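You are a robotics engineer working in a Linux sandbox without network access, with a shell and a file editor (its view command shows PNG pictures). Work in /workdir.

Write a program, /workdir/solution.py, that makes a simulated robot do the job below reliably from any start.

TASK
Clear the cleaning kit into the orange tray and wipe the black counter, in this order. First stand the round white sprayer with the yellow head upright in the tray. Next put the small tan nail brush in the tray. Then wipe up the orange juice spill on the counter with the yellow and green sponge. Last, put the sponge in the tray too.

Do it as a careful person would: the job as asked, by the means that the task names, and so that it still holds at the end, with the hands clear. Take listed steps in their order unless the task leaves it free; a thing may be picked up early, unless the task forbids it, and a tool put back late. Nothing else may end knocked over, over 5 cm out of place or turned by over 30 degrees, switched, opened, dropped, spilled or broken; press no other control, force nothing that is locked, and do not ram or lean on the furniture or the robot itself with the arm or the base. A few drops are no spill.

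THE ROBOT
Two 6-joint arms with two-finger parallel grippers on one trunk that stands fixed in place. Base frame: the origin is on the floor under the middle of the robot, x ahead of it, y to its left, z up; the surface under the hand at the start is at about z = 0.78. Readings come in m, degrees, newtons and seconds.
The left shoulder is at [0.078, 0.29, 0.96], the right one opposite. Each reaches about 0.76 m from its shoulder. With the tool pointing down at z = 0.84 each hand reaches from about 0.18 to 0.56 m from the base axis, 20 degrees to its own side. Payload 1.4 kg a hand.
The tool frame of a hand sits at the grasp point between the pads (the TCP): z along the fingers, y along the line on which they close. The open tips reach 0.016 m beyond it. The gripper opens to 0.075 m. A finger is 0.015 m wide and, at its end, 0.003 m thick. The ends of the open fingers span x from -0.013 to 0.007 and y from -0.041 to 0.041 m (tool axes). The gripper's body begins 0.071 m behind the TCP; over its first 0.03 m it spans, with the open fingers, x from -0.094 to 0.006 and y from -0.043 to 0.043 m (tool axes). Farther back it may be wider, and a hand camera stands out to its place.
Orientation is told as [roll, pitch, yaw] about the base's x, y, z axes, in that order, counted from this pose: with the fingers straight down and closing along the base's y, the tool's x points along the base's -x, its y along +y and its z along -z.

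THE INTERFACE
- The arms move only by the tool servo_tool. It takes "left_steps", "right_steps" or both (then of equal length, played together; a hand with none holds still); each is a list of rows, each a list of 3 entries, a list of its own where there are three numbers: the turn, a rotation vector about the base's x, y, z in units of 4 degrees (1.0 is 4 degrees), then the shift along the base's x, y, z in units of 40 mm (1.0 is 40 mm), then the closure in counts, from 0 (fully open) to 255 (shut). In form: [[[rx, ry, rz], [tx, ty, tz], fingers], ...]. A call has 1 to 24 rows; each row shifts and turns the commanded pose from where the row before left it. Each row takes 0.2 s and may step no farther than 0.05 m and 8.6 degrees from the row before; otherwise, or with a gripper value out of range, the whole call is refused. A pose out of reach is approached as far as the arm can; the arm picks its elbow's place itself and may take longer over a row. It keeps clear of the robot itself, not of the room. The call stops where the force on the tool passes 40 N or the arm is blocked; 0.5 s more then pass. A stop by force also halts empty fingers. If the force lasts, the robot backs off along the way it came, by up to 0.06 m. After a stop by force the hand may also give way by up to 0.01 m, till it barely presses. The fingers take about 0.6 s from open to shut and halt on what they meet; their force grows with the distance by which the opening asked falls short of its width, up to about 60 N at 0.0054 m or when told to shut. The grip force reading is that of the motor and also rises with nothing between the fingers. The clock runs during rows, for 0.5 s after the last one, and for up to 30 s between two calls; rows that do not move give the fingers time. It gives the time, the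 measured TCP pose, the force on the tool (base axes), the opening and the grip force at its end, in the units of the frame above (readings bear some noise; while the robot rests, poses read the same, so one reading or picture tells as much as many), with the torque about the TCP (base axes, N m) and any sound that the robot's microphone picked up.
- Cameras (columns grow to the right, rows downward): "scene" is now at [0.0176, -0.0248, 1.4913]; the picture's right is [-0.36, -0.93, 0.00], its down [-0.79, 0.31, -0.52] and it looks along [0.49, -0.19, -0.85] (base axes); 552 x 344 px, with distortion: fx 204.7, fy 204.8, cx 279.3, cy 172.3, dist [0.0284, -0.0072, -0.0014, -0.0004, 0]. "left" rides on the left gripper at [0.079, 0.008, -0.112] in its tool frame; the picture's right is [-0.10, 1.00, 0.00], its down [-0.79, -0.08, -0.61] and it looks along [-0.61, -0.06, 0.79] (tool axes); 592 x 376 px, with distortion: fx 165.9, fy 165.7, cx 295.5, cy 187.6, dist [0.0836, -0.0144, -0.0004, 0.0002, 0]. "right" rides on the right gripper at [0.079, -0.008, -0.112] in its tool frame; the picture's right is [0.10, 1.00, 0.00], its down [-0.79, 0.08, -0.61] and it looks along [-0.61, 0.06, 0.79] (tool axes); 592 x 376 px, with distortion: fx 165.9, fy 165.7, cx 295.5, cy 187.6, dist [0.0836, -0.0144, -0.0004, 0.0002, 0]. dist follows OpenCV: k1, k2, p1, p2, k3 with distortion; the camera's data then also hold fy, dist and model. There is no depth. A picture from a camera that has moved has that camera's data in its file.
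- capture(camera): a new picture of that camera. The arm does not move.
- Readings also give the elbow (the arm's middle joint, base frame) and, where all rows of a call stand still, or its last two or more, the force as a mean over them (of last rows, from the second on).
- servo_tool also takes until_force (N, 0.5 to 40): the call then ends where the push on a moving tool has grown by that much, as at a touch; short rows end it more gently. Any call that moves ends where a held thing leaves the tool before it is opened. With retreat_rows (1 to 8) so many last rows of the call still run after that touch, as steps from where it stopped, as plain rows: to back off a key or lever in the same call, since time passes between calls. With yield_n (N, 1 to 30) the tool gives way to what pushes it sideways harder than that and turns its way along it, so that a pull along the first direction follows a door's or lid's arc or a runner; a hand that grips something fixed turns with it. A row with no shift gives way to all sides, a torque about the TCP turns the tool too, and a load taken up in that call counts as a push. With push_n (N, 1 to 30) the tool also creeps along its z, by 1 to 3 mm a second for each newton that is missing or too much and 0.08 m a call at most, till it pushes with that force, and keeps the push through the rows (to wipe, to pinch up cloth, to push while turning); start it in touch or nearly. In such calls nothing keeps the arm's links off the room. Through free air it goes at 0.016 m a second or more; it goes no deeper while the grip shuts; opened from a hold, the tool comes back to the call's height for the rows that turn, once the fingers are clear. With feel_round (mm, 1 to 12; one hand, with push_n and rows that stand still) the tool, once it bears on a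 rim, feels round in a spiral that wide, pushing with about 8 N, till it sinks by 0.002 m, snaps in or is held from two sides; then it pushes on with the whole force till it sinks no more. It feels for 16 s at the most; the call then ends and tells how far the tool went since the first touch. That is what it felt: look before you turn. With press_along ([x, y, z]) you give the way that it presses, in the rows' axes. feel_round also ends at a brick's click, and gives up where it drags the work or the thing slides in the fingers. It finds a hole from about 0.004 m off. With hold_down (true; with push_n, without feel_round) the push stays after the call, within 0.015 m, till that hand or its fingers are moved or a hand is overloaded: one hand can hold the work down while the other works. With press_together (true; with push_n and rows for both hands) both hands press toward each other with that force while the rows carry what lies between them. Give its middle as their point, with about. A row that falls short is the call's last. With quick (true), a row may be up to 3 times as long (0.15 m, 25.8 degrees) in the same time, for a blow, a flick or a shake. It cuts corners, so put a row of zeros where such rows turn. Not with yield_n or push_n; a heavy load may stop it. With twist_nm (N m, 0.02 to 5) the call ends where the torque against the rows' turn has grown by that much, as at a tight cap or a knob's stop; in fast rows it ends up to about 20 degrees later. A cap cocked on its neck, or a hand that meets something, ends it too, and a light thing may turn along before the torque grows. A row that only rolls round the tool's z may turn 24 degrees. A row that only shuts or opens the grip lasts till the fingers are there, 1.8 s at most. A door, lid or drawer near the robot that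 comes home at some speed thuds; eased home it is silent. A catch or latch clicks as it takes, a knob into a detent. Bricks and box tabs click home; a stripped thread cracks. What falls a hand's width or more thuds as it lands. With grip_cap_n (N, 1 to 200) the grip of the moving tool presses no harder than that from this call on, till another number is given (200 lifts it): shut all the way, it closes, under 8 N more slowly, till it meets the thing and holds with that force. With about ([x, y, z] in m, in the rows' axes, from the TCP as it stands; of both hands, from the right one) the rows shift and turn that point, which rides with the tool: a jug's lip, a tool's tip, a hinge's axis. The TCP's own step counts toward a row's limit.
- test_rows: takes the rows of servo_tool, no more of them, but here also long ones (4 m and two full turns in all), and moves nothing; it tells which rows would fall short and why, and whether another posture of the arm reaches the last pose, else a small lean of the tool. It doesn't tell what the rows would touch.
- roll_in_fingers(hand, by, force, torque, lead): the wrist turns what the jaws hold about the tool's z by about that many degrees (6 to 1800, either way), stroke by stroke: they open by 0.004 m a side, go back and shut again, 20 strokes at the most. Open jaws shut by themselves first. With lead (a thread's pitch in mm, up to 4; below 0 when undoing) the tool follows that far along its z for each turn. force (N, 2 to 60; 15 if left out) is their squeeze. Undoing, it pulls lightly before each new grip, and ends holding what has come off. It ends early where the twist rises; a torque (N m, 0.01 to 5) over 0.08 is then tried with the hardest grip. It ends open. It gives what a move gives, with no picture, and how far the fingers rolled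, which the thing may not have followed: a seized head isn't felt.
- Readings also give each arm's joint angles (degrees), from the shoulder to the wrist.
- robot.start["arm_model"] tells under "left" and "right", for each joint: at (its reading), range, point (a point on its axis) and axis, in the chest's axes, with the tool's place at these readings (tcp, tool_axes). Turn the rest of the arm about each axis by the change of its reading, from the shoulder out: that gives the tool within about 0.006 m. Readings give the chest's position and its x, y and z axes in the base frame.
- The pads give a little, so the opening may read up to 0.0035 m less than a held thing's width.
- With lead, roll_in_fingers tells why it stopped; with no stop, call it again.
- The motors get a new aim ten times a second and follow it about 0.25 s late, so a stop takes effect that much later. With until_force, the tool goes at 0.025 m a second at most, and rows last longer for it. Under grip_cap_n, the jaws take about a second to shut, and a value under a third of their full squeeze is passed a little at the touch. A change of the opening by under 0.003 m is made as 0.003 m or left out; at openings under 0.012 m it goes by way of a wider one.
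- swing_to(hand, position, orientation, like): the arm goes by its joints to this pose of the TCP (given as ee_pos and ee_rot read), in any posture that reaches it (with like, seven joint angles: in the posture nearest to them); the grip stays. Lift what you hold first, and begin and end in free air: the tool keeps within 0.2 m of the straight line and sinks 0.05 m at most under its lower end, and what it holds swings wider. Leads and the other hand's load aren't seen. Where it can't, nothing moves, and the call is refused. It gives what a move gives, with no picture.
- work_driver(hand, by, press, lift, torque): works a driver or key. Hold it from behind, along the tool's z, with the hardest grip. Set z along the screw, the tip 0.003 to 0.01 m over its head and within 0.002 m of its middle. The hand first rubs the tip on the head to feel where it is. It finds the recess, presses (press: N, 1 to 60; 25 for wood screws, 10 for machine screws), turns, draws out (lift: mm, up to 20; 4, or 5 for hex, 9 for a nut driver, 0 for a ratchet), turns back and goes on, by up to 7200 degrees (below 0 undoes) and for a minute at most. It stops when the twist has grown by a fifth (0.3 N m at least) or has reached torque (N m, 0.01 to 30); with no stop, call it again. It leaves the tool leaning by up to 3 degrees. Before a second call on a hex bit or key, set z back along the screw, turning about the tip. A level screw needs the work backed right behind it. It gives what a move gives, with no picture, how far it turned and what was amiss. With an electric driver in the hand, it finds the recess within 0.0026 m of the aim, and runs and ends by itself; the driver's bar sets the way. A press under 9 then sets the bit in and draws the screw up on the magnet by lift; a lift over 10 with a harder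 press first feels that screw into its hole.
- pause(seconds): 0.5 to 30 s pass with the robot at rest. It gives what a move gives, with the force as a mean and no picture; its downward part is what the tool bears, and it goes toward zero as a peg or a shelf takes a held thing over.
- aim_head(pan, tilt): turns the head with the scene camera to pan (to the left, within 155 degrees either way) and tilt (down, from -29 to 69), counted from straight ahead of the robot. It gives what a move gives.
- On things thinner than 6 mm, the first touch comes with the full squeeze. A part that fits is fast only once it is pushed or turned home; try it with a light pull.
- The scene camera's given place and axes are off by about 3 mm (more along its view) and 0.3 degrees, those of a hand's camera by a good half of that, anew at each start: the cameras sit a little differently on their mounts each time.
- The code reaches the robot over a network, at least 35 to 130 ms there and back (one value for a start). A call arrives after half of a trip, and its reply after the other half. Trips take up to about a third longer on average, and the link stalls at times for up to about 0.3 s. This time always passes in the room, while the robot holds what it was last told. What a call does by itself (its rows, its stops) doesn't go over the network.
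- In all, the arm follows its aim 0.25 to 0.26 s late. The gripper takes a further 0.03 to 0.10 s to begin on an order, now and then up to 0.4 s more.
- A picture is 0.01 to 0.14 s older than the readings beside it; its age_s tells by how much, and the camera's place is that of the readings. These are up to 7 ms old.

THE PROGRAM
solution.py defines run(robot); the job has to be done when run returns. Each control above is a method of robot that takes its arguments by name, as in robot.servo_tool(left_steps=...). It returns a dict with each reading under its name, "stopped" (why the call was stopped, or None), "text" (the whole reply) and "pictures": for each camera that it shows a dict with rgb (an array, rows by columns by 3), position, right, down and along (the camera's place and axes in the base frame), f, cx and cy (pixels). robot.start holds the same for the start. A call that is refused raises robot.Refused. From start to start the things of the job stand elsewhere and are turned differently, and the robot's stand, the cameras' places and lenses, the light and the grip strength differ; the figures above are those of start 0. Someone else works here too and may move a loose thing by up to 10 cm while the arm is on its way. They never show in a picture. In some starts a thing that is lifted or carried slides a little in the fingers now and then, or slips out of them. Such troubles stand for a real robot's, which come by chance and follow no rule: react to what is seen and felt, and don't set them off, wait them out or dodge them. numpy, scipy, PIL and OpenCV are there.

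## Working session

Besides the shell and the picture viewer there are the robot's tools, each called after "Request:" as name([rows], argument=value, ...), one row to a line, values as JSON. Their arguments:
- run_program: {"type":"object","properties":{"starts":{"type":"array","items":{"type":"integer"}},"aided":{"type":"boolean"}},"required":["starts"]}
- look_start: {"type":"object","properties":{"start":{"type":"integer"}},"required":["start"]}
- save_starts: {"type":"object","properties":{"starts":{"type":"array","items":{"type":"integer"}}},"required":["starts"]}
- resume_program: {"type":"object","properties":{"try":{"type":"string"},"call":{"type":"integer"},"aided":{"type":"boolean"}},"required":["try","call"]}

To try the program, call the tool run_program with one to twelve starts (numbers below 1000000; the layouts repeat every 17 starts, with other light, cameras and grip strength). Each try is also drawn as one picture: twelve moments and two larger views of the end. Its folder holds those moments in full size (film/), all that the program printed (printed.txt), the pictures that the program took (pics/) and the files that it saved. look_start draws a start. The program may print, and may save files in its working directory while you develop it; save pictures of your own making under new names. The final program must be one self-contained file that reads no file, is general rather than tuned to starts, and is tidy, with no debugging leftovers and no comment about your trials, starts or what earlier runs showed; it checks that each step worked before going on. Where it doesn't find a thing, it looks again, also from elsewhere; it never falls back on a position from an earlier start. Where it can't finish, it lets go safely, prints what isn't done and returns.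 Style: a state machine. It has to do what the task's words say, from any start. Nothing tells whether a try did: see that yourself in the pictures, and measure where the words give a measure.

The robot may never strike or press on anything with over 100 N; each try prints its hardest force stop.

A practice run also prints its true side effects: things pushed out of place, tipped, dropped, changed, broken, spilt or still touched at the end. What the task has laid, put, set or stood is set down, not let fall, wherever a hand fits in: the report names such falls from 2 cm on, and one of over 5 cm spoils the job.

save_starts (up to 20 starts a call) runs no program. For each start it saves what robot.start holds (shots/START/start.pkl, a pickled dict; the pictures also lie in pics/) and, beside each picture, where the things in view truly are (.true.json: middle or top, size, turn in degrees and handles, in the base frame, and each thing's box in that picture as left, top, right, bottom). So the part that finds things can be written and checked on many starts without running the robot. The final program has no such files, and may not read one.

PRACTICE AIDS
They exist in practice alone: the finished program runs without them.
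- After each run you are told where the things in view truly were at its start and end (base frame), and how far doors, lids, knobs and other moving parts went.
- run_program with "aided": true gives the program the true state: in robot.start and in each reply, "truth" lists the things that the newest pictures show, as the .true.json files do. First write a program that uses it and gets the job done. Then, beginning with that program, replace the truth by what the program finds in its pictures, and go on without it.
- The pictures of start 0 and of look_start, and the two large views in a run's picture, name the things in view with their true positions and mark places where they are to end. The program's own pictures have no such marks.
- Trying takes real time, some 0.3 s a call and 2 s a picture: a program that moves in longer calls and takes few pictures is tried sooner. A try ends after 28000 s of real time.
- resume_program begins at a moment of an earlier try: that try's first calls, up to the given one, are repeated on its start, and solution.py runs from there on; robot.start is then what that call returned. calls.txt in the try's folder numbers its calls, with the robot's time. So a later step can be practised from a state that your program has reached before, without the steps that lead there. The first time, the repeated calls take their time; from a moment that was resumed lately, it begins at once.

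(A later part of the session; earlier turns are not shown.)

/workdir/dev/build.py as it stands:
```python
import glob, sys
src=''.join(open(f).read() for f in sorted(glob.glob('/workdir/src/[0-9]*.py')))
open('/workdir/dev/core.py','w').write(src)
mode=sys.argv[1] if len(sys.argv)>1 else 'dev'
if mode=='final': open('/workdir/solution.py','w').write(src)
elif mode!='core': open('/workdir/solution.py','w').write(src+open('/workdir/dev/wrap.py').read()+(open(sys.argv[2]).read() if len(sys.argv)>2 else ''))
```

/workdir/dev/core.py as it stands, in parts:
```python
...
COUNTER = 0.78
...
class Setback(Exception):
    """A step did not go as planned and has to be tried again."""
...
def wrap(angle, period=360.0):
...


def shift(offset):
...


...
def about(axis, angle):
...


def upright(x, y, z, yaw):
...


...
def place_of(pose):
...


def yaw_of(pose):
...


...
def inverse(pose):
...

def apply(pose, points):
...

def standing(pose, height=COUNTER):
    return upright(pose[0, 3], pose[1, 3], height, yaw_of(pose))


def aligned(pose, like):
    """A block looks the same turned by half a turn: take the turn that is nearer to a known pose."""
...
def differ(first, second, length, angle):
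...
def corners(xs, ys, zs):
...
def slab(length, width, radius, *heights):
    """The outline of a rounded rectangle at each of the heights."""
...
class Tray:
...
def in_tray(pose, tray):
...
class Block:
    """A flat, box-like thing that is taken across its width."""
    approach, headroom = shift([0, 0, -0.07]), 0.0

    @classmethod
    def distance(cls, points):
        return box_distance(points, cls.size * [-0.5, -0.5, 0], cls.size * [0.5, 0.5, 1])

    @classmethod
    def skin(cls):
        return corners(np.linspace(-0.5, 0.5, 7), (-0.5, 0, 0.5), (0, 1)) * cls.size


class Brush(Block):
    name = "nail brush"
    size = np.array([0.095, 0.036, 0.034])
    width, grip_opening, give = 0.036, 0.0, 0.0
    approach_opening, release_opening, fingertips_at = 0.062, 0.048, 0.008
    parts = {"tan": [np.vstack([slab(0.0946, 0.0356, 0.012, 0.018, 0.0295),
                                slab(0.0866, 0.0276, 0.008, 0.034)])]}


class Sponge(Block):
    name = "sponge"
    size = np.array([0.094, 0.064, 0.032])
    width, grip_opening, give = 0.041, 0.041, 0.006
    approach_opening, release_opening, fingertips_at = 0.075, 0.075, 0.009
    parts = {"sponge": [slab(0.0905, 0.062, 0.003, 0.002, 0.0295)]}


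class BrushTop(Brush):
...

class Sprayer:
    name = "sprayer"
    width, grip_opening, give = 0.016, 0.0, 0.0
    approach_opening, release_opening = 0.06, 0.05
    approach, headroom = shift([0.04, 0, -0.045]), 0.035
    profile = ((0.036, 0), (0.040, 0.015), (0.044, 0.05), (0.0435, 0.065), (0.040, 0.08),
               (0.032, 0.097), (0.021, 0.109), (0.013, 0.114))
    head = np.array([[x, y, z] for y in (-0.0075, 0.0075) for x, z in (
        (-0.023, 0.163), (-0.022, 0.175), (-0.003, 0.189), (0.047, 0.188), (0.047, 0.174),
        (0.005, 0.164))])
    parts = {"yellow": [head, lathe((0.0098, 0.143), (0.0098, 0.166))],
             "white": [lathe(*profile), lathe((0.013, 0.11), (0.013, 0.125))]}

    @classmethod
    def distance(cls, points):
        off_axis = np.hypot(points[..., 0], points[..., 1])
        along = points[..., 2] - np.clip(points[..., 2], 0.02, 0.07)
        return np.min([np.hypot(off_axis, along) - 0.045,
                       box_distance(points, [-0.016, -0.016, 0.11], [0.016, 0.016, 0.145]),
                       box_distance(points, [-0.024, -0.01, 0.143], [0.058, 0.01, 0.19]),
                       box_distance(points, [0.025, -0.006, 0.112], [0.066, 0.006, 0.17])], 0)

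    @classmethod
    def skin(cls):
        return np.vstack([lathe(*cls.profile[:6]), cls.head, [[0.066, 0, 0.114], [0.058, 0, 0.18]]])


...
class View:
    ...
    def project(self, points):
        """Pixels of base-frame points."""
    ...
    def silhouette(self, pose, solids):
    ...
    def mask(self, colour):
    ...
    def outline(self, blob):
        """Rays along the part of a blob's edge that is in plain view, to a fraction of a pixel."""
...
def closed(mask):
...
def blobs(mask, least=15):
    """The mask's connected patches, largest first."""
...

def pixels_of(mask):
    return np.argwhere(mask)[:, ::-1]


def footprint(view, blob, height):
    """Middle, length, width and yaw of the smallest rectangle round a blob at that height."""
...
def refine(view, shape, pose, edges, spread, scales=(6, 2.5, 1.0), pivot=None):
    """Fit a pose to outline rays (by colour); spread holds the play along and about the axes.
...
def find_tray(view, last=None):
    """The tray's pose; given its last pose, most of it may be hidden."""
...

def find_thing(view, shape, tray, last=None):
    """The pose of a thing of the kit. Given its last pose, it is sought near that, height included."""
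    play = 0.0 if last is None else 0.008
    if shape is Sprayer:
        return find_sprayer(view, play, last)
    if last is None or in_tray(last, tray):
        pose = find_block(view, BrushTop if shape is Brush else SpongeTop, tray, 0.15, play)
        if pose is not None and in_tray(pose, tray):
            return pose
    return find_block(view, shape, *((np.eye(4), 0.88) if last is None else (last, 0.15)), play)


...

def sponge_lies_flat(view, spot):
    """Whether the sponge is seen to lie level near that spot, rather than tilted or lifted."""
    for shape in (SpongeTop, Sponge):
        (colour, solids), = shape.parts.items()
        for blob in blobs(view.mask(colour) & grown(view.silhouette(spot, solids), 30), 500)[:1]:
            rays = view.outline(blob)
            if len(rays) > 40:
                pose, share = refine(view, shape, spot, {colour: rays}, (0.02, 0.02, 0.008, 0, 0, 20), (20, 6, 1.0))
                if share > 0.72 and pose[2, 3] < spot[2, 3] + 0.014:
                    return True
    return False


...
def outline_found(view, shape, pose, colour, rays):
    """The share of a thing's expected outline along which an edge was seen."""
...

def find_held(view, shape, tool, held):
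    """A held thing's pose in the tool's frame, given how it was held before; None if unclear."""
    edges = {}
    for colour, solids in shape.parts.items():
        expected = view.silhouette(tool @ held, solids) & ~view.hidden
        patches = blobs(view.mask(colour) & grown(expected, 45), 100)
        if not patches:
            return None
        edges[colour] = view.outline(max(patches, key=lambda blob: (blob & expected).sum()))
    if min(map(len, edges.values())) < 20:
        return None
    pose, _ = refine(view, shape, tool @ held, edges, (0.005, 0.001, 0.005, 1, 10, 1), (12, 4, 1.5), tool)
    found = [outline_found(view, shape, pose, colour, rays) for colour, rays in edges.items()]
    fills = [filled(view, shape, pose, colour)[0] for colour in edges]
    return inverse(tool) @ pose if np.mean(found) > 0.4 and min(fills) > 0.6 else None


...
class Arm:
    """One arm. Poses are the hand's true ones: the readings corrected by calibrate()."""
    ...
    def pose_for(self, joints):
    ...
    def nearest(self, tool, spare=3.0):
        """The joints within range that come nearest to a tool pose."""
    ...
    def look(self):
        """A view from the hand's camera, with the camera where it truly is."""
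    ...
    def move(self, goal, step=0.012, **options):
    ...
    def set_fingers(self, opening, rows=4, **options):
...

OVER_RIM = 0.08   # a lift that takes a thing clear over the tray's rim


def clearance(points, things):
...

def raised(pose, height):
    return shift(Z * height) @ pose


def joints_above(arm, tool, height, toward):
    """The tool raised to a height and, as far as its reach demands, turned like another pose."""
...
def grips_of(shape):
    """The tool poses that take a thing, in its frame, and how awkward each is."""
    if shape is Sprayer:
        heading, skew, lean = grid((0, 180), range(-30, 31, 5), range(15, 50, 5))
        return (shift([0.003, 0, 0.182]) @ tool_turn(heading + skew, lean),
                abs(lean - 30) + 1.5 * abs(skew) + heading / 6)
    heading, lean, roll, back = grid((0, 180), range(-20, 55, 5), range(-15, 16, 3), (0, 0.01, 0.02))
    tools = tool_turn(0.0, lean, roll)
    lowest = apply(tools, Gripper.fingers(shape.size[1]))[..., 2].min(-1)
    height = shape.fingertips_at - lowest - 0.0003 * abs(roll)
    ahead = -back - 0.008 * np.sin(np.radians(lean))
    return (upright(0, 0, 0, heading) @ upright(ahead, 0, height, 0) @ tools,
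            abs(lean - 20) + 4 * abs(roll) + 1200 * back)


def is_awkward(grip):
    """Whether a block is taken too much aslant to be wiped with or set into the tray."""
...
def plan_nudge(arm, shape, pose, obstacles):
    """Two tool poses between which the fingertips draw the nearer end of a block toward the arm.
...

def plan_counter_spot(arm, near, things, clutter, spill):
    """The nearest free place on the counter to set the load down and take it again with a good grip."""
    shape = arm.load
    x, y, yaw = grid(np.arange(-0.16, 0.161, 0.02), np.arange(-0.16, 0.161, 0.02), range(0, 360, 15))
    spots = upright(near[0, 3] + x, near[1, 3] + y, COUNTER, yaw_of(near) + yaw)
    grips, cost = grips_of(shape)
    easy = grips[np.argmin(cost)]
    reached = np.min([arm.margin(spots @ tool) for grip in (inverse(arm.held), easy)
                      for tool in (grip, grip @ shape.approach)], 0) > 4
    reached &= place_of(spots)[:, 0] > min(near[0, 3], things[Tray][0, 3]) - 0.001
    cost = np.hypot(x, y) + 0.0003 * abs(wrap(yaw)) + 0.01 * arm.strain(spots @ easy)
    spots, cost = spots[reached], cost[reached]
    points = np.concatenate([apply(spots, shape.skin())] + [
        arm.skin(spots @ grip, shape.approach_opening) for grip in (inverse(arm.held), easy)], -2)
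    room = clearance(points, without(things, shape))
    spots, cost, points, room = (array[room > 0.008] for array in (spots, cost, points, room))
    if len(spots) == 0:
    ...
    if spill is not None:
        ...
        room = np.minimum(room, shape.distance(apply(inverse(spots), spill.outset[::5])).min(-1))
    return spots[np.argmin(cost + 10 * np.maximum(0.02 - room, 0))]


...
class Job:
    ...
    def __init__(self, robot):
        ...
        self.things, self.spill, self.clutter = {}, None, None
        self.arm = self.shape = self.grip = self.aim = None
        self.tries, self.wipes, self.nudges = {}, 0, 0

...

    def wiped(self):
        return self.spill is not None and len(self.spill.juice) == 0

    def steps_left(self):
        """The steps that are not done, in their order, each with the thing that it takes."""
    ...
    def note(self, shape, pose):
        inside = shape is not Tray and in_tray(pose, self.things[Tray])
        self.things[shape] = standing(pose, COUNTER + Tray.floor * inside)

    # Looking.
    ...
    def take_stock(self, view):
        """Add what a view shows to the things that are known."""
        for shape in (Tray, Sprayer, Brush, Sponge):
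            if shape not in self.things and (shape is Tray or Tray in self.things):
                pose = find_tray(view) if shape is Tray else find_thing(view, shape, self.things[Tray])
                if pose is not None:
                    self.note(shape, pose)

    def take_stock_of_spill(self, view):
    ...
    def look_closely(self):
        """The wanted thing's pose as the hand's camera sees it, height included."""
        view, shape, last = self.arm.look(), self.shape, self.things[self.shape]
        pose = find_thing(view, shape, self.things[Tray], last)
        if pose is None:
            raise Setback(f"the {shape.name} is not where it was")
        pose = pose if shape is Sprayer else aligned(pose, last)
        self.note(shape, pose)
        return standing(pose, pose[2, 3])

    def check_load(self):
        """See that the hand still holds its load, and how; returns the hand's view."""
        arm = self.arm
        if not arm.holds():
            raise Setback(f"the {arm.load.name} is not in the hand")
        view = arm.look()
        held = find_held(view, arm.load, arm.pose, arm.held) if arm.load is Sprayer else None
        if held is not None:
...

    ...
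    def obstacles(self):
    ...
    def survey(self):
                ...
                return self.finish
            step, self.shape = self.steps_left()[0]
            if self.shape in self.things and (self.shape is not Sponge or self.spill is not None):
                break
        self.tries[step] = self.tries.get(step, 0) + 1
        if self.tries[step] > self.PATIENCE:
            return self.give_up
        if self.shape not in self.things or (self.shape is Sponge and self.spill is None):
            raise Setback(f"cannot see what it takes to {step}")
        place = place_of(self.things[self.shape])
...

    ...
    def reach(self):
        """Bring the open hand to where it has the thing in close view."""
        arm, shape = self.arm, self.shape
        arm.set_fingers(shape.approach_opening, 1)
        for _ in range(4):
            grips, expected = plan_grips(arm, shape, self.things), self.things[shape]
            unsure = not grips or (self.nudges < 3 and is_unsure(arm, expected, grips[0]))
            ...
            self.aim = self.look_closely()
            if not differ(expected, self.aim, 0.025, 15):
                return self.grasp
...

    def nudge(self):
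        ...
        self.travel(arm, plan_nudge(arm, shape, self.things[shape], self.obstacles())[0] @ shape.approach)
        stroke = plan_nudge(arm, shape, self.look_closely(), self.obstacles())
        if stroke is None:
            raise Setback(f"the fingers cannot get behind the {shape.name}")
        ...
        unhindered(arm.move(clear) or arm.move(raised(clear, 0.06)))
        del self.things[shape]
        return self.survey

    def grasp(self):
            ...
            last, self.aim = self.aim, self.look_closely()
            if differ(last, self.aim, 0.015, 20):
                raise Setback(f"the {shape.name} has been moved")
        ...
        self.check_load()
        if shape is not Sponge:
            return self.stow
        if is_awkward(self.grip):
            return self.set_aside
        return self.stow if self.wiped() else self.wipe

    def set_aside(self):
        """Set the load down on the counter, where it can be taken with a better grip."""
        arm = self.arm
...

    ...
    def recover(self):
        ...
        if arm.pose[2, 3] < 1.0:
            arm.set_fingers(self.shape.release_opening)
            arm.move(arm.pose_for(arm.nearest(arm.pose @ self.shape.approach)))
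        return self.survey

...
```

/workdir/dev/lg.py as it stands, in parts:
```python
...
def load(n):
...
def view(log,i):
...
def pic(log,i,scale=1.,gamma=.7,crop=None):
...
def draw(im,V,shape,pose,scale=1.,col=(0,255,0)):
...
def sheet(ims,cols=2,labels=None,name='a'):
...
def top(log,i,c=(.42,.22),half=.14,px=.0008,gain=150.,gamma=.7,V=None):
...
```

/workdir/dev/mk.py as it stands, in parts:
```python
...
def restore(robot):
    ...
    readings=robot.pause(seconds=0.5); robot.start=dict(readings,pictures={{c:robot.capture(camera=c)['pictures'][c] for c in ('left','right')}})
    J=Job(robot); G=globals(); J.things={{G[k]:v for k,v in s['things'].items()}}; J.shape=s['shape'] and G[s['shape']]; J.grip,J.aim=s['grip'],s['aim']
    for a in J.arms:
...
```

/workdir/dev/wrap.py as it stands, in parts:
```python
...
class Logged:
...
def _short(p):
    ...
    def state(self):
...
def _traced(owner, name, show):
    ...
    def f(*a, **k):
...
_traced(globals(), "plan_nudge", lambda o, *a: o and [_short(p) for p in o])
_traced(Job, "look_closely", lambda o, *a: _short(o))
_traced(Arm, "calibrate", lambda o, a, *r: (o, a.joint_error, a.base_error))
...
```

```bash
cd /workdir
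python3 - <<'E'
import sys; sys.path.insert(0,'/workdir/dev')
from lg import *
log=load('021_3003'); l2=load('022_3003')
ids=[i for i,e in enumerate(l2) if e[0]=='capture']; print([(i,l2[i][1]['camera']) for i in ids])
class B: parts={'a':[np.vstack([slab(0.0946, 0.0356, 0.012, 0.016, 0.0045),slab(0.0866, 0.0276, 0.008, 0.0)]), slab(.082,.026,.008,.016,.034)]}
ims=[]
for L,i,c in((log,72,(240,70,380,190)),(l2,ids[2],(220,70,380,210))):
    V=view(L,i); s=4; P=upright(.329,.292,COUNTER,12)
    im=draw(pic(L,i,s),V,B,P,s)[c[1]*s:c[3]*s,c[0]*s:c[2]*s]
    m=np.dstack([V.mask('tan'),(V.saturation<.28)&(V.value>.55*np.median(V.value[V.mask('tan')])),V.mask('tan')*0]).astype(np.uint8)*255
    ims+=[im,cv2.resize(m,None,fx=s,fy=s,interpolation=0)[c[1]*s:c[3]*s,c[0]*s:c[2]*s]]
sheet(ims,2)
E
```

```text
[(2, 'left'), (3, 'right'), (12, 'left'), (15, 'left'), (18, 'left'), (20, 'scene'), (22, 'left'), (24, 'left'), (32, 'scene')]
```

View /workdir/viz/a.png

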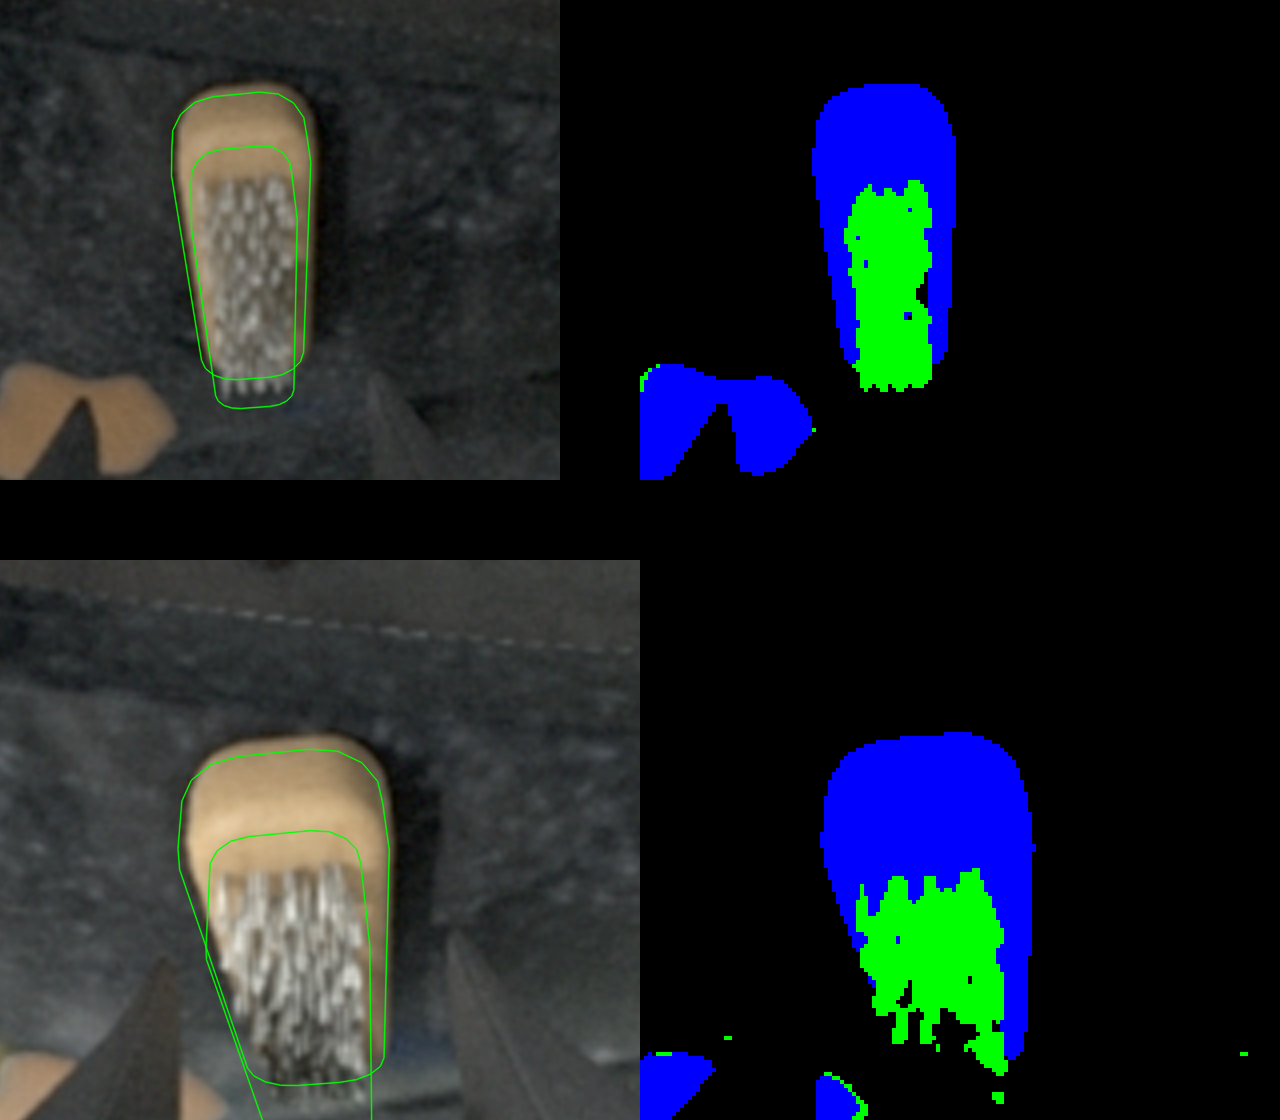

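```bash
cd /workdir; cp -r src dev/src_before_turn; python3 - <<'E'
def sub(p,*pairs):
    s=open(p).read()
    for a,b in zip(pairs[::2],pairs[1::2]):
        assert s.count(a)==1,(p,a,s.count(a))
        s=s.replace(a,b)
    open(p,'w').write(s)
sub('src/20_shapes.py',
'''    """A flat, box-like thing that is taken across its width."""
    approach, headroom = shift([0, 0, -0.07]), 0.0
''','''    """A box-like thing of two "layers", its top first, that is taken across its width."""
    approach, headroom = shift([0, 0, -0.07]), 0.0
    best_lean, tumbled = 20, False
''',
'''        return corners(np.linspace(-0.5, 0.5, 7), (-0.5, 0, 0.5), (0, 1)) * cls.size
''','''        return corners(np.linspace(-0.5, 0.5, 7), (-0.5, 0, 0.5), (0, 1)) * cls.size

    @classmethod
    def rolled(cls, angle):
        """The block's pose when it is rolled about its length by the angle and rests on a surface."""
        pose = about(X, angle) @ shift(-Z * cls.size[2] / 2)
        return raised(pose, -apply(pose, np.vstack(list(cls.layers.values())))[:, 2].min())

    @classmethod
    def rolled_layers(cls, angle):
        return {colour: apply(cls.rolled(angle), solid) for colour, solid in cls.layers.items()}
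''',
'''    parts = {"tan": [np.vstack([slab(0.0946, 0.0356, 0.012, 0.018, 0.0295),
                                slab(0.0866, 0.0276, 0.008, 0.034)])]}

''','''    layers = {"tan": np.vstack([slab(0.0946, 0.0356, 0.012, 0.018, 0.0295),
                                slab(0.0866, 0.0276, 0.008, 0.034)]),
              "white": slab(0.068, 0.023, 0.004, 0.0, 0.018)}
    parts = {"tan": [layers["tan"]]}


class BrushOnSide(Brush):
    """A block that has tumbled is taken by its upper edge; on its side, its top faces along y."""
    size, layers = Brush.size[[0, 2, 1]], Brush.rolled_layers(-90)
    parts = {"tan": [layers["tan"]]}
    best_lean, tumbled, fingertips_at = 0, True, 0.02


class BrushOnBack(BrushOnSide):
    size, layers = Brush.size, Brush.rolled_layers(180)
    parts = {"tan": [layers["tan"]]}

''',
'''    parts = {"sponge": [slab(0.0905, 0.062, 0.003, 0.002, 0.0295)]}

''','''    layers = {"green": slab(0.0905, 0.062, 0.003, 0.023, 0.031),
              "yellow": slab(0.0905, 0.062, 0.003, 0.0, 0.023)}
    parts = {"sponge": [slab(0.0905, 0.062, 0.003, 0.002, 0.0295)]}


class SpongeOnSide(Sponge):
    size, layers = Sponge.size[[0, 2, 1]], Sponge.rolled_layers(-90)
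    parts = {"sponge": [np.vstack(list(layers.values()))]}
    width, grip_opening, approach_opening, release_opening = 0.02, 0.02, 0.06, 0.05
    best_lean, tumbled, fingertips_at = 0, True, 0.042


class SpongeOnBack(Sponge):
    layers = Sponge.rolled_layers(180)
    best_lean, tumbled, fingertips_at = 0, True, 0.016

''',
'''class Sprayer:
    name = "sprayer"
''','''TUMBLED = {Brush: (BrushOnSide, BrushOnBack), Sponge: (SpongeOnSide, SpongeOnBack)}


class Sprayer:
    name, tumbled = "sprayer", False
''')
sub('src/50_plans.py','''def raised(pose, height):
    return shift(Z * height) @ pose


''','',
'abs(lean - 20) + 4','abs(lean - shape.best_lean) + 4',
'''def plan_counter_spot(arm, near, things, clutter, spill):
    """The nearest free place on the counter to set the load down and take it again with a good grip."""
    shape = arm.load
''','''def plan_counter_spot(arm, near, things, clutter, spill):
    """The nearest free place on the counter to set the load down and take it again with a good grip.

    A block that has tumbled is set on its edge, so that it comes to lie a quarter turn further.
    """
    shape = arm.load
    posture = shape.rolled(QUARTER_TURN) if shape.tumbled else np.eye(4)
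    hold = posture @ inverse(arm.held)
''',
'''for grip in (inverse(arm.held), easy)
''','''for grip in (hold, easy)
''',
'''for grip in (inverse(arm.held), easy)], -2)''','''for grip in (hold, easy)], -2)''',
'''    return spots[np.argmin(cost + 10 * np.maximum(0.02 - room, 0))]''','''    return spots[np.argmin(cost + 10 * np.maximum(0.02 - room, 0))] @ posture''',
'''OVER_RIM = 0.08   # a lift that takes a thing clear over the tray's rim
''','''OVER_RIM = 0.08     # a lift that takes a thing clear over the tray's rim
QUARTER_TURN = 72   # a roll from which a block settles onto its next face
''')
sub('src/10_geometry.py','''def standing(pose''','''def raised(pose, height):
    return shift(Z * height) @ pose


def standing(pose''')
sub('src/30_vision.py',
'''def find_thing(view, shape, tray, last=None):
''','''def find_either_way(view, shape, tray, last=None):
    """A thing's shape as it lies, tumbled or not, and its pose; None if it is not seen."""
    pose = find_thing(view, shape, tray, last)
    best = None if pose is None else (shape, pose)
    if shape is Sprayer or (best and layers_match(view, shape, pose) > 0.85):
        return best
    best_match = layers_match(view, shape, pose) + 0.1 if best else 0.7
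    for tumbled in TUMBLED[shape]:
        pose = find_thing(view, tumbled, tray, last)
        if pose is not None and layers_match(view, tumbled, pose) > best_match:
            best, best_match = (tumbled, pose), layers_match(view, tumbled, pose)
    return best


def layers_match(view, shape, pose):
    """The share of a block's silhouette in which its top's colour is there or not as it should be."""
    (top_colour, top), (other_colour, other) = shape.layers.items()
    seen = [view.silhouette(pose, [solid]) & ~view.hidden for solid in (top, other)]
    whole = seen[0] | seen[1]
    eye, outward = place_of(inverse(pose) @ view.pose), top.mean(0) - other.mean(0)
    top_seen = seen[0] if (eye - top.mean(0)) @ outward > 0 else seen[0] & ~seen[1]
    right = (view.mask(top_colour) == top_seen) * (1 - 0.2 * ~(top_seen | view.mask(other_colour)))
    return right[whole].sum() / max(whole.sum(), 1)


def find_thing(view, shape, tray, last=None):
''',
'''    if last is None or in_tray(last, tray):
''','''    if shape.tumbled:
        return find_tumbled(view, shape, *((np.eye(4), 0.88) if last is None else (last, 0.15)))
    if last is None or in_tray(last, tray):
''',
'''def sponge_lies_flat(''','''def find_tumbled(view, shape, near, reach):
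    """The pose of a block on its side or on its back; the bristles may hide part of the brush's wood."""
    (colour, _), = shape.parts.items()
    best, best_score = None, 0.5
    for blob in map(hull_of, blobs(closed(view.mask(colour)), 25)[:6]):
        middle, length, _, yaw = footprint(view, blob, COUNTER + shape.size[2] / 2)
        rays = view.outline(blob)
        if not 0.04 < length < 0.26 or len(rays) < 20 or np.linalg.norm(middle - near[:2, 3]) > reach:
            continue
        for extra in range(0, 360, 45):
            pose, _ = refine(view, shape, upright(*middle, COUNTER, yaw + extra), {colour: rays},
                             (0.03, 0.03, 0, 0, 0, 30))
            score = (1 + outline_found(view, shape, pose, colour, rays)) / 2 * layers_match(view, shape, pose)
            if score > best_score:
                best, best_score = pose, score
    return best


def sponge_lies_flat(''',
'''def pixels_of(mask):''','''def hull_of(blob):
    hull = cv2.convexHull(pixels_of(blob).astype(np.int32))
    return cv2.fillConvexPoly(np.zeros(blob.shape, np.uint8), hull, 1) > 0


def pixels_of(mask):''',
'''


def find_held''','''
def find_held''')
sub('src/60_job.py',
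'''    def wiped(self):''','''    def as_it_lies(self, kind):
        return next((shape for shape in self.things if issubclass(shape, kind)), None)

    def wiped(self):''',
'''        for shape in (Tray, Sprayer, Brush, Sponge):
            if shape not in self.things and (shape is Tray or Tray in self.things):
                pose = find_tray(view) if shape is Tray else find_thing(view, shape, self.things[Tray])
                if pose is not None:
                    self.note(shape, pose)
''','''        tray = self.things[Tray] if Tray in self.things else find_tray(view)
        if tray is None:
            return
        self.things[Tray] = standing(tray)
        for kind in (Sprayer, Brush, Sponge):
            found = None if self.as_it_lies(kind) else find_either_way(view, kind, tray)
            if found:
                self.note(*found)
''',
'''        inside = shape is not Tray and in_tray(pose, self.things[Tray])
        self.things[shape] = standing(pose, COUNTER + Tray.floor * inside)
''','''        self.things[shape] = standing(pose, COUNTER + Tray.floor * in_tray(pose, self.things[Tray]))
''',
'''        view, shape, last = self.arm.look(), self.shape, self.things[self.shape]
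        pose = find_thing(view, shape, self.things[Tray], last)
        if pose is None:
            raise Setback(f"the {shape.name} is not where it was")
        pose = pose if shape is Sprayer else aligned(pose, last)
        self.note(shape, pose)
        return standing(pose, pose[2, 3])
''','''        view, last = self.arm.look(), self.things[self.shape]
        found = find_either_way(view, self.kind, self.things[Tray], last)
        if found is None:
            raise Setback(f"the {self.kind.name} is not where it was")
        del self.things[self.shape]
        self.shape, pose = found
        pose = aligned(pose, last) if self.shape.symmetric else pose
        self.note(self.shape, pose)
        return standing(pose, pose[2, 3])
''',
'self.arm = self.shape = self.grip','self.arm = self.kind = self.shape = self.grip',
'''            step, self.shape = self.steps_left()[0]
            if self.shape in self.things and (self.shape is not Sponge or self.spill is not None):
                break
''','''            step, self.kind = self.steps_left()[0]
            self.shape = self.as_it_lies(self.kind)
            in_sight = self.shape is not None and (self.kind is not Sponge or self.spill is not None)
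            if in_sight:
                break
''',
'''        if self.shape not in self.things or (self.shape is Sponge and self.spill is None):
''','''        if not in_sight:
''',
'''        arm, shape = self.arm, self.shape
        arm.set_fingers(shape.approach_opening, 1)
        for _ in range(4):
''','''        arm = self.arm
        for _ in range(4):
            shape = self.shape
            arm.set_fingers(shape.approach_opening, 1)
''',
'''            if not differ(expected, self.aim, 0.025, 15):''','''            if self.shape is shape and not differ(expected, self.aim, 0.025, 15):''',
'''        stroke = plan_nudge(arm, shape, self.look_closely(), self.obstacles())
''','''        pose = self.look_closely()
        stroke = plan_nudge(arm, self.shape, pose, self.obstacles())
''',
'''        del self.things[shape]
        return self.survey''','''        del self.things[self.shape]
        return self.survey''',
'''            if differ(last, self.aim, 0.015, 20):''','''            if self.shape is not shape or differ(last, self.aim, 0.015, 20):''',
'''        if shape is not Sponge:
            return self.stow
        if is_awkward(self.grip):
            return self.set_aside
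        return self.stow if self.wiped() else self.wipe
''','''        if shape.tumbled or (shape is Sponge and is_awkward(self.grip)):
            return self.set_aside
        return self.wipe if shape is Sponge and not self.wiped() else self.stow
''',
'''        """Set the load down on the counter, where it can be taken with a better grip."""''',
'''        """Set the load down on the counter, to turn it over or to take it with a better grip."""''',
'''            arm.set_fingers(self.shape.release_opening)
            arm.move(arm.pose_for(arm.nearest(arm.pose @ self.shape.approach)))''','''            arm.set_fingers(self.kind.release_opening)
            arm.move(arm.pose_for(arm.nearest(arm.pose @ self.kind.approach)))''')
sub('src/20_shapes.py','''    best_lean, tumbled = 20, False''','''    best_lean, tumbled, symmetric = 20, False, True''',
'''    name, tumbled = "sprayer", False''','''    name, tumbled, symmetric = "sprayer", False, False''',
'''    best_lean, tumbled, fingertips_at = 0, True, 0.02

''','''    best_lean, tumbled, symmetric, fingertips_at = 0, True, False, 0.02

''',
'''class BrushOnBack(BrushOnSide):
    size, layers = Brush.size, Brush.rolled_layers(180)
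    parts = {"tan": [layers["tan"]]}
''','''class BrushOnBack(Brush):
    layers = Brush.rolled_layers(180)
    parts = {"tan": [layers["tan"]]}
    best_lean, tumbled, fingertips_at = 0, True, 0.02
''',
'''best_lean, tumbled, fingertips_at = 0, True, 0.042''','''best_lean, tumbled, symmetric, fingertips_at = 0, True, False, 0.042''')
sub('dev/mk.py',"J.grip,J.aim=s['grip'],s['aim']","J.grip,J.aim=s['grip'],s['aim']; J.kind=J.shape and [k for k in (Sprayer,Brush,Sponge) if issubclass(J.shape,k)][0]")
sub('dev/wrap.py','''_traced(Job, "look_closely", lambda o, *a: _short(o))''','''_traced(Job, "look_closely", lambda o, j: j.shape.__name__ + _short(o))''')
E
python3 dev/build.py core
cat > dev/t41.py <<'E'
"""classification of blocks in given pictures"""
import sys; sys.path.insert(0,'/workdir/dev')
from lg import *
import core
def S(p): return None if p is None else '(%.3f %.3f y%.0f)'%(*place_of(p)[:2],yaw_of(p))
def show(run,kind,ids,last=None,crop=70):
    log=load(run); T=[s[1] for e in log for s in e[1].get('states',[]) if 'Tray' in s[1]['things']][0]['things']['Tray']; ims=[]
    for i in ids:
        V=view(log,i); l=None if log[i][1]['camera']=='scene' or last is None else upright(*last,COUNTER,0); out=[]
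        for sh in (kind,)+TUMBLED[kind]:
            p=find_thing(V,sh,T,l); out.append('%s %s %s'%(sh.__name__,S(p),p is not None and '%.2f'%layers_match(V,sh,p)))
        t=time.time(); f=find_either_way(V,kind,T,l); print(run,i,log[i][1]['camera'],' | '.join(out),'=>',f and f[0].__name__,'%.1fs'%(time.time()-t))
        c=V.project(place_of(f[1])[None]+[0,0,.015] if f else np.array([[*last,.8]]))[0]; r=crop if l is not None else 25; s=120/r
        im=pic(log,i,s)
        if f:
            class B: parts={'a':list(f[0].layers.values())}
            draw(im,V,B,f[1],s)
        ims.append(cv2.getRectSubPix(im,(240,240),tuple(map(float,c*s))))
    return ims
if __name__=='__main__':
    ims=show('021_3003',Brush,[67,69,72],(.33,.29))+show('022_3003',Brush,[12,15,32],(.33,.29))
    for r in('014_2','014_6','018_19'):
        log=load(r); sc=[i for i,e in enumerate(log) if e[0]=='capture' and e[1]['camera']=='scene']
        ims+=show(r,Sponge,[sc[-5],sc[-4]],(.6,.22))
    sheet(ims,4)
E
python3 dev/t41.py
```

```text
021_3003 67 scene Brush None False | BrushOnSide (0.450 0.225 y128) 0.86 | BrushOnBack (0.333 0.291 y13) 0.58 => BrushOnSide 0.8s
021_3003 69 scene Brush (0.329 0.286 y13) 0.74 | BrushOnSide (0.456 0.225 y121) 0.88 | BrushOnBack (0.334 0.291 y13) 0.52 => BrushOnSide 1.0s
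021_3003 72 left Brush None False | BrushOnSide (0.425 0.231 y118) 0.83 | BrushOnBack (0.327 0.293 y13) 0.84 => BrushOnBack 0.5s
022_3003 12 left Brush None False | BrushOnSide (0.397 0.211 y-34) 0.78 | BrushOnBack (0.327 0.292 y-169) 0.84 => BrushOnBack 0.5s
022_3003 15 left Brush None False | BrushOnSide (0.414 0.250 y75) 0.79 | BrushOnBack (0.416 0.240 y112) 0.61 => BrushOnSide 1.1s
022_3003 32 scene Brush (0.376 -0.011 y90) 0.72 | BrushOnSide (0.388 -0.011 y90) 0.84 | BrushOnBack None False => BrushOnSide 0.9s
014_2 118 scene Sponge None False | SpongeOnSide (0.550 0.205 y-112) 0.86 | SpongeOnBack (0.566 0.214 y-131) 0.95 => SpongeOnBack 0.9s
014_2 120 scene Sponge None False | SpongeOnSide (0.552 0.203 y-113) 0.86 | SpongeOnBack (0.566 0.210 y48) 0.93 => SpongeOnBack 0.6s
014_6 108 scene Sponge (0.588 0.262 y103) 0.46 | SpongeOnSide (0.574 0.255 y102) 0.86 | SpongeOnBack (0.549 0.028 y36) 0.80 => SpongeOnSide 0.9s
014_6 116 scene Sponge (0.588 0.261 y103) 0.45 | SpongeOnSide (0.574 0.256 y103) 0.86 | SpongeOnBack (0.549 0.029 y37) 0.80 => SpongeOnSide 0.9s
018_19 169 scene Sponge None False | SpongeOnSide (0.599 0.215 y-150) 0.68 | SpongeOnBack (0.656 -0.097 y31) 0.81 => SpongeOnBack 0.8s
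018_19 171 scene Sponge None False | SpongeOnSide (0.599 0.217 y31) 0.68 | SpongeOnBack (0.617 0.222 y-170) 0.77 => SpongeOnBack 0.8s
```

View /workdir/viz/a.png

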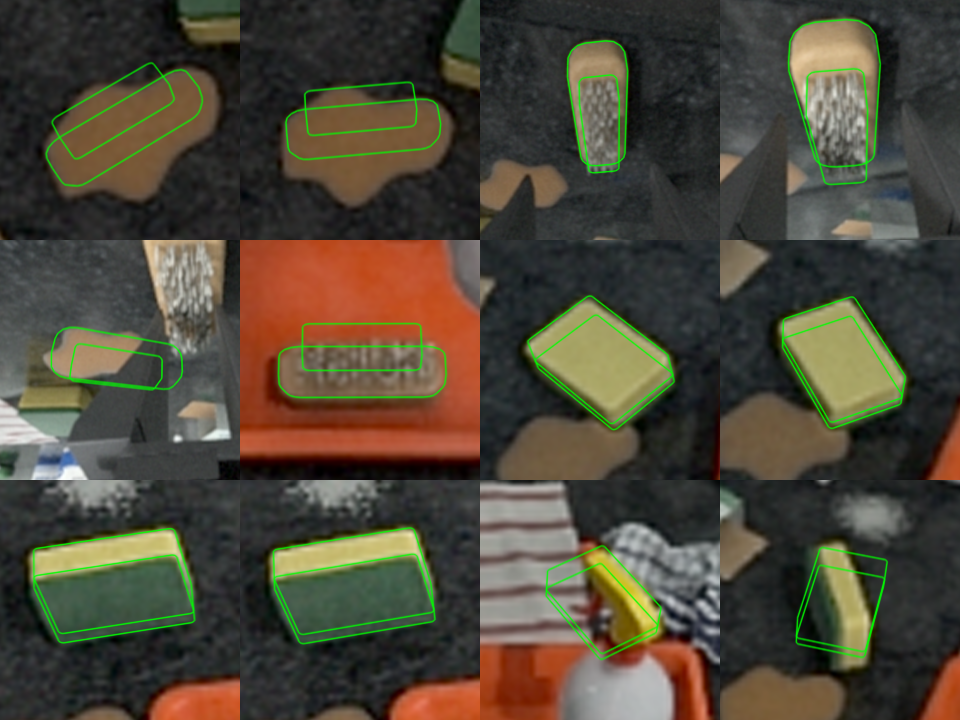

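```bash
cd /workdir; cat > dev/ed.py <<'E'
def sub(p,*pairs):
    p='/workdir/'+p; s=open(p).read()
    for a,b in zip(pairs[::2],pairs[1::2]):
        assert s.count(a)==1,(p,a,s.count(a))
        s=s.replace(a,b)
    open(p,'w').write(s)
E
python3 - <<'E'
import sys; sys.path.insert(0,'/workdir/dev')
from ed import sub
sub('src/30_vision.py',
'''    best, best_score = None, 0.5
    for blob in map(hull_of''','''    best, best_score = None, 0.0
    for blob in map(hull_of''',
'''            score = (1 + outline_found(view, shape, pose, colour, rays)) / 2 * layers_match(view, shape, pose)
            if score > best_score:
''','''            region = view.silhouette(pose, shape.parts[colour]) & ~view.hidden
            overlap = (region & blob).sum() / ((region | blob) & ~view.hidden).sum()
            fit = overlap * (1 + outline_found(view, shape, pose, colour, rays)) / 2
            score = fit * layers_match(view, shape, pose) if fit > 0.62 else 0.0
            if DBG and fit > .5 and extra in (0, 180): print("      ", shape.__name__, middle.round(2), "%.2f %.2f %.2f" % (overlap, fit, layers_match(view, shape, pose)))
            if score > best_score:
''',
'''layers_match(view, shape, pose) + 0.1 if best else 0.7''','''layers_match(view, shape, pose) + 0.05 if best else 0.45''',
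'def find_tumbled(','DBG = 0\ndef find_tumbled(')
E
python3 dev/build.py core; sed -i 's/^DBG = 0/DBG = 1/' dev/core.py; python3 dev/t41.py | awk '!s[$0]++' | sed 's/ False//g'
```

```text
       BrushOnSide [0.32 0.29] 0.69 0.58 0.47
       BrushOnSide [0.32 0.29] 0.68 0.57 0.70
       BrushOnBack [0.33 0.29] 0.88 0.87 0.58
021_3003 67 scene Brush None | BrushOnSide None | BrushOnBack (0.333 0.291 y13) 0.58 => BrushOnBack 1.1s
       BrushOnSide [0.33 0.29] 0.70 0.58 0.49
       BrushOnSide [0.33 0.29] 0.71 0.59 0.75
       BrushOnBack [0.33 0.29] 0.87 0.87 0.52
021_3003 69 scene Brush (0.329 0.286 y13) 0.74 | BrushOnSide None | BrushOnBack (0.334 0.291 y13) 0.52 => Brush 1.0s
       BrushOnBack [0.32 0.29] 0.93 0.88 0.83
021_3003 72 left Brush None | BrushOnSide None | BrushOnBack (0.327 0.293 y13) 0.84 => BrushOnBack 0.7s
       BrushOnSide [0.39 0.22] 0.60 0.60 0.50
       BrushOnBack [0.32 0.29] 0.78 0.66 0.84
022_3003 12 left Brush None | BrushOnSide (0.321 0.300 y41) 0.62 | BrushOnBack (0.327 0.292 y-169) 0.84 => BrushOnBack 0.6s
       BrushOnBack [0.41 0.23] 0.80 0.71 0.61
022_3003 15 left Brush None | BrushOnSide (0.414 0.250 y75) 0.79 | BrushOnBack (0.416 0.240 y112) 0.61 => BrushOnSide 1.1s
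       BrushOnSide [ 0.38 -0.01] 0.82 0.82 0.84
       BrushOnSide [ 0.38 -0.01] 0.82 0.82 0.52
       BrushOnBack [ 0.38 -0.01] 0.76 0.70 0.49
022_3003 32 scene Brush (0.376 -0.011 y90) 0.72 | BrushOnSide (0.388 -0.011 y90) 0.84 | BrushOnBack (0.385 -0.011 y94) 0.49 => BrushOnSide 0.9s
       SpongeOnSide [0.56 0.21] 0.74 0.66 0.39
       SpongeOnSide [0.56 0.21] 0.74 0.66 0.86
       SpongeOnBack [0.57 0.21] 0.87 0.84 0.94
014_2 118 scene Sponge None | SpongeOnSide (0.550 0.205 y-112) 0.86 | SpongeOnBack (0.565 0.214 y50) 0.94 => SpongeOnBack 0.9s
       SpongeOnSide [0.56 0.21] 0.75 0.67 0.38
       SpongeOnSide [0.56 0.21] 0.75 0.67 0.85
       SpongeOnBack [0.57 0.21] 0.88 0.85 0.93
014_2 120 scene Sponge None | SpongeOnSide (0.552 0.203 y-113) 0.86 | SpongeOnBack (0.566 0.210 y48) 0.93 => SpongeOnBack 0.6s
       SpongeOnSide [0.58 0.26] 0.90 0.90 0.86
       SpongeOnSide [0.58 0.26] 0.90 0.90 0.31
       SpongeOnBack [0.59 0.27] 0.86 0.82 0.41
014_6 108 scene Sponge (0.588 0.262 y103) 0.46 | SpongeOnSide (0.574 0.255 y102) 0.86 | SpongeOnBack (0.588 0.261 y103) 0.41 => SpongeOnSide 0.9s
       SpongeOnSide [0.58 0.26] 0.90 0.90 0.85
       SpongeOnBack [0.59 0.27] 0.87 0.83 0.41
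014_6 116 scene Sponge (0.588 0.261 y103) 0.45 | SpongeOnSide (0.574 0.256 y103) 0.86 | SpongeOnBack (0.588 0.261 y103) 0.41 => SpongeOnSide 0.9s
       SpongeOnSide [0.6  0.22] 0.82 0.76 0.68
       SpongeOnSide [0.6  0.22] 0.83 0.76 0.68
018_19 169 scene Sponge None | SpongeOnSide (0.599 0.215 y-149) 0.68 | SpongeOnBack None => SpongeOnSide 0.8s
       SpongeOnSide [0.6  0.22] 0.82 0.74 0.68
       SpongeOnSide [0.6  0.22] 0.82 0.74 0.66
018_19 171 scene Sponge None | SpongeOnSide (0.599 0.217 y31) 0.68 | SpongeOnBack None => SpongeOnSide 0.8s
```

```bash
cd /workdir; python3 - <<'E'
import sys,re; sys.path.insert(0,'/workdir/dev')
from ed import sub
s=open('src/30_vision.py').read(); s=re.sub(r'            if DBG.*\n','',s).replace('DBG = 0\n',''); open('src/30_vision.py','w').write(s)
sub('src/30_vision.py','''        return find_tumbled(view, shape, *((np.eye(4), 0.88) if last is None else (last, 0.15)))''','''        return find_tumbled(view, shape, *((np.eye(4), 0.88) if last is None else (last, 0.05)))''',
'if fit > 0.62 else','if fit > 0.58 else')
E
cat > dev/x_turn.py <<'E'

@_wrapped
def run(robot):
    J, state = restore(robot)
    state, n = getattr(J, state), 0
    _sf = Arm.set_fingers
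    def sf(self, *a, **k):
        near = self.pose[2, 3] < .84
        near and self.look()
        out = _sf(self, *a, **k)
        near and self.look()
        return out
    Arm.set_fingers = sf
    while state is not None and not (state == J.reach and J.shape is Sponge):
        try:
            state = state()
        except (Setback, robot.Refused) as e:
            print("Setback", state.__name__, e); n += 1
            state = J.recover if n < 3 else J.give_up
E
python3 dev/mk.py 021_3003 66 dev/x_turn.py | cut -c1-60
```

```text
state survey [(0, 'survey'), (4, 'calibrate'), (12, 'reach')
```

Request:
resume_program(try="021_start3003", call=66)

```text
start 3003: the program ran to its end; ended at 158 s after 50 calls; force stops 0; side effects: nailbrush tipped; sponge was laid on the spill, not wiped over it; nail brush was let fall 4 cm into its place; picture: runs/023_start3003/film.png
truly, at the start (base frame, m): water sprayer middle [0.41, -0.27, 0.851], turned -90.0 degrees; tray top [0.42, -0.03, 0.784], turned -90.0 degrees; nail brush middle [0.329, 0.246, 0.797], turned -170.0 degrees; sponge middle [0.564, 0.175, 0.796]; red trigger middle [0.41, -0.231, 0.924], turned to -0.0 degrees (shut 0.0, open 20.0); yellow spray head middle [0.41, -0.254, 0.88], turned -90.0 degrees; orange tray middle [0.42, -0.03, 0.809], turned -90.0 degrees; checked cloth middle [0.628, -0.184, 0.792], its own corners [[0.675, -0.123, 0.781], [0.551, -0.095, 0.781], [0.556, -0.281, 0.781], [0.668, -0.243, 0.781]], 52% lying open; red-striped cloth middle [0.665, 0.015, 0.781], its own corners [[0.554, 0.104, 0.782], [0.565, -0.089, 0.782], [0.775, -0.07, 0.781], [0.762, 0.12, 0.782]], 97% lying open
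truly, at the end (base frame, m): water sprayer middle [0.452, -0.097, 0.855], turned -148.0 degrees; tray top [0.42, -0.03, 0.784], turned -90.0 degrees; nail brush middle [0.33, 0.296, 0.797], turned -168.0 degrees; sponge middle [0.564, 0.175, 0.796]; laundry capsule middle [0.591, 0.533, 0.794], turned 4.0 degrees; laundry capsule middle [0.589, 0.576, 0.794], turned -2.0 degrees; yellow spray head middle [0.466, -0.088, 0.884], turned -148.0 degrees; empty soap carton middle [0.606, 0.384, 0.797], turned -104.0 degrees
truly, parts that move: red trigger turns from 0 (shut) to 20 (open) degrees: -0 at the start, -0 to -0 on the way, -0 at the end; bathroom cleaner trigger turns from 0 (shut) to 20 (open) degrees: -0 at the start, -0 to -0 on the way, -0 at the end; top counter drawer slides from 0 (shut) to 420 (open) mm: 0 at the start, 0 to 0 on the way, 0 at the end; middle counter drawer slides from 0 (shut) to 420 (open) mm: 0 at the start, 0 to 0 on the way, 0 at the end
Setback reach the nail brush does not stay in its place
Setback reach the nail brush does not stay in its place
Setback reach the nail brush does not stay in its place
Not done: put the nail brush in the tray; wipe up the juice; put the sponge in the tray
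```

```bash
cd /workdir; grep -E "STATE|look_cl|plan_|SETB" runs/023_start3003/trace.txt | sed -E 's/^(STATE [a-z_]+ [A-Za-z]+) .*(.Brush[A-Za-z]*.: .[^)]*\)).*/\1 \2/' | head -14 | cut -c1-150
```

```text
STATE survey Brush {'Tray': '(0.422 -0.036 0.780 y90 t0)', 'Sprayer': '(0.458 -0.104 0.784 y27 t0)', 'Sponge': '(0.566 0.168 0.780 y1 t0)'} juice None
    plan_grips []
    plan_grips lean -20 roll 0 yaw -0
STATE reach Brush 'Brush': '(0.438 0.217 0.780 y126 t0)
    plan_grips lean -20 roll 0 yaw -0
    look_closely Brush(0.331 0.294 0.778 y-168 t0)
    plan_grips lean -20 roll 0 yaw -0
    look_closely BrushOnBack(0.327 0.294 0.780 y-167 t0)
    plan_grips lean -0 roll 0 yaw -0
    look_closely Brush(0.329 0.294 0.764 y-168 t0)
    plan_grips lean -20 roll 0 yaw -0
    look_closely BrushOnBack(0.327 0.293 0.780 y-168 t0)
SETBACK the nail brush does not stay in its place
STATE recover BrushOnBack 'BrushOnBack': '(0.327 0.293 0.780 y-168 t0)
```

```bash
cd /workdir; python3 dev/build.py core; python3 - <<'E'
import sys; sys.path.insert(0,'/workdir/dev')
from t41 import *
log=load('023_3003'); ids=[i for i,e in enumerate(log) if e[0]=='capture'][2:7]
ims=show('023_3003',Brush,ids,(.33,.29))
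for i in ids:
    V=view(log,i); c=V.project(np.array([[.33,.293,.795]]))[0]; r=70 if log[i][1]['camera']!='scene' else 25
    m=np.dstack([V.mask('tan')*255,np.clip(V.saturation*400,0,255),V.mask('white')*255]).astype(np.uint8)
    ims.append(cv2.resize(cv2.getRectSubPix(m,(2*r,2*r),tuple(map(float,c.round()))),(240,240),interpolation=0))
    h=V.silhouette(upright(.328,.293,COUNTER,12),[BrushOnBack.layers['white']]); w=V.silhouette(upright(.328,.293,COUNTER,12),[BrushOnBack.layers['tan']])&~h
    print(np.percentile(V.saturation[h],[25,50,75]).round(2),np.percentile(V.saturation[w],[25,50,75]).round(2))
sheet(ims,5)
E
```

```text
023_3003 5 scene Brush (0.438 0.217 y126) 0.93 | BrushOnSide None False | BrushOnBack (0.333 0.291 y-167) 0.62 => Brush 0.2s
023_3003 8 left Brush (0.331 0.294 y12) 0.89 | BrushOnSide None False | BrushOnBack (0.354 0.325 y103) 0.62 => Brush 0.3s
023_3003 11 left Brush None False | BrushOnSide None False | BrushOnBack (0.327 0.294 y13) 0.85 => BrushOnBack 0.5s
023_3003 14 left Brush (0.329 0.294 y12) 0.82 | BrushOnSide None False | BrushOnBack (0.329 0.294 y12) 0.58 => Brush 0.5s
023_3003 17 left Brush None False | BrushOnSide None False | BrushOnBack (0.327 0.293 y-168) 0.86 => BrushOnBack 0.5s
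[0.26 0.3  0.36] [0.43 0.45 0.46]
[0.31 0.36 0.38] [0.3  0.37 0.41]
[0.16 0.2  0.27] [0.43 0.46 0.48]
[0.27 0.32 0.37] [0.43 0.46 0.47]
[0.16 0.21 0.27] [0.43 0.46 0.48]
```

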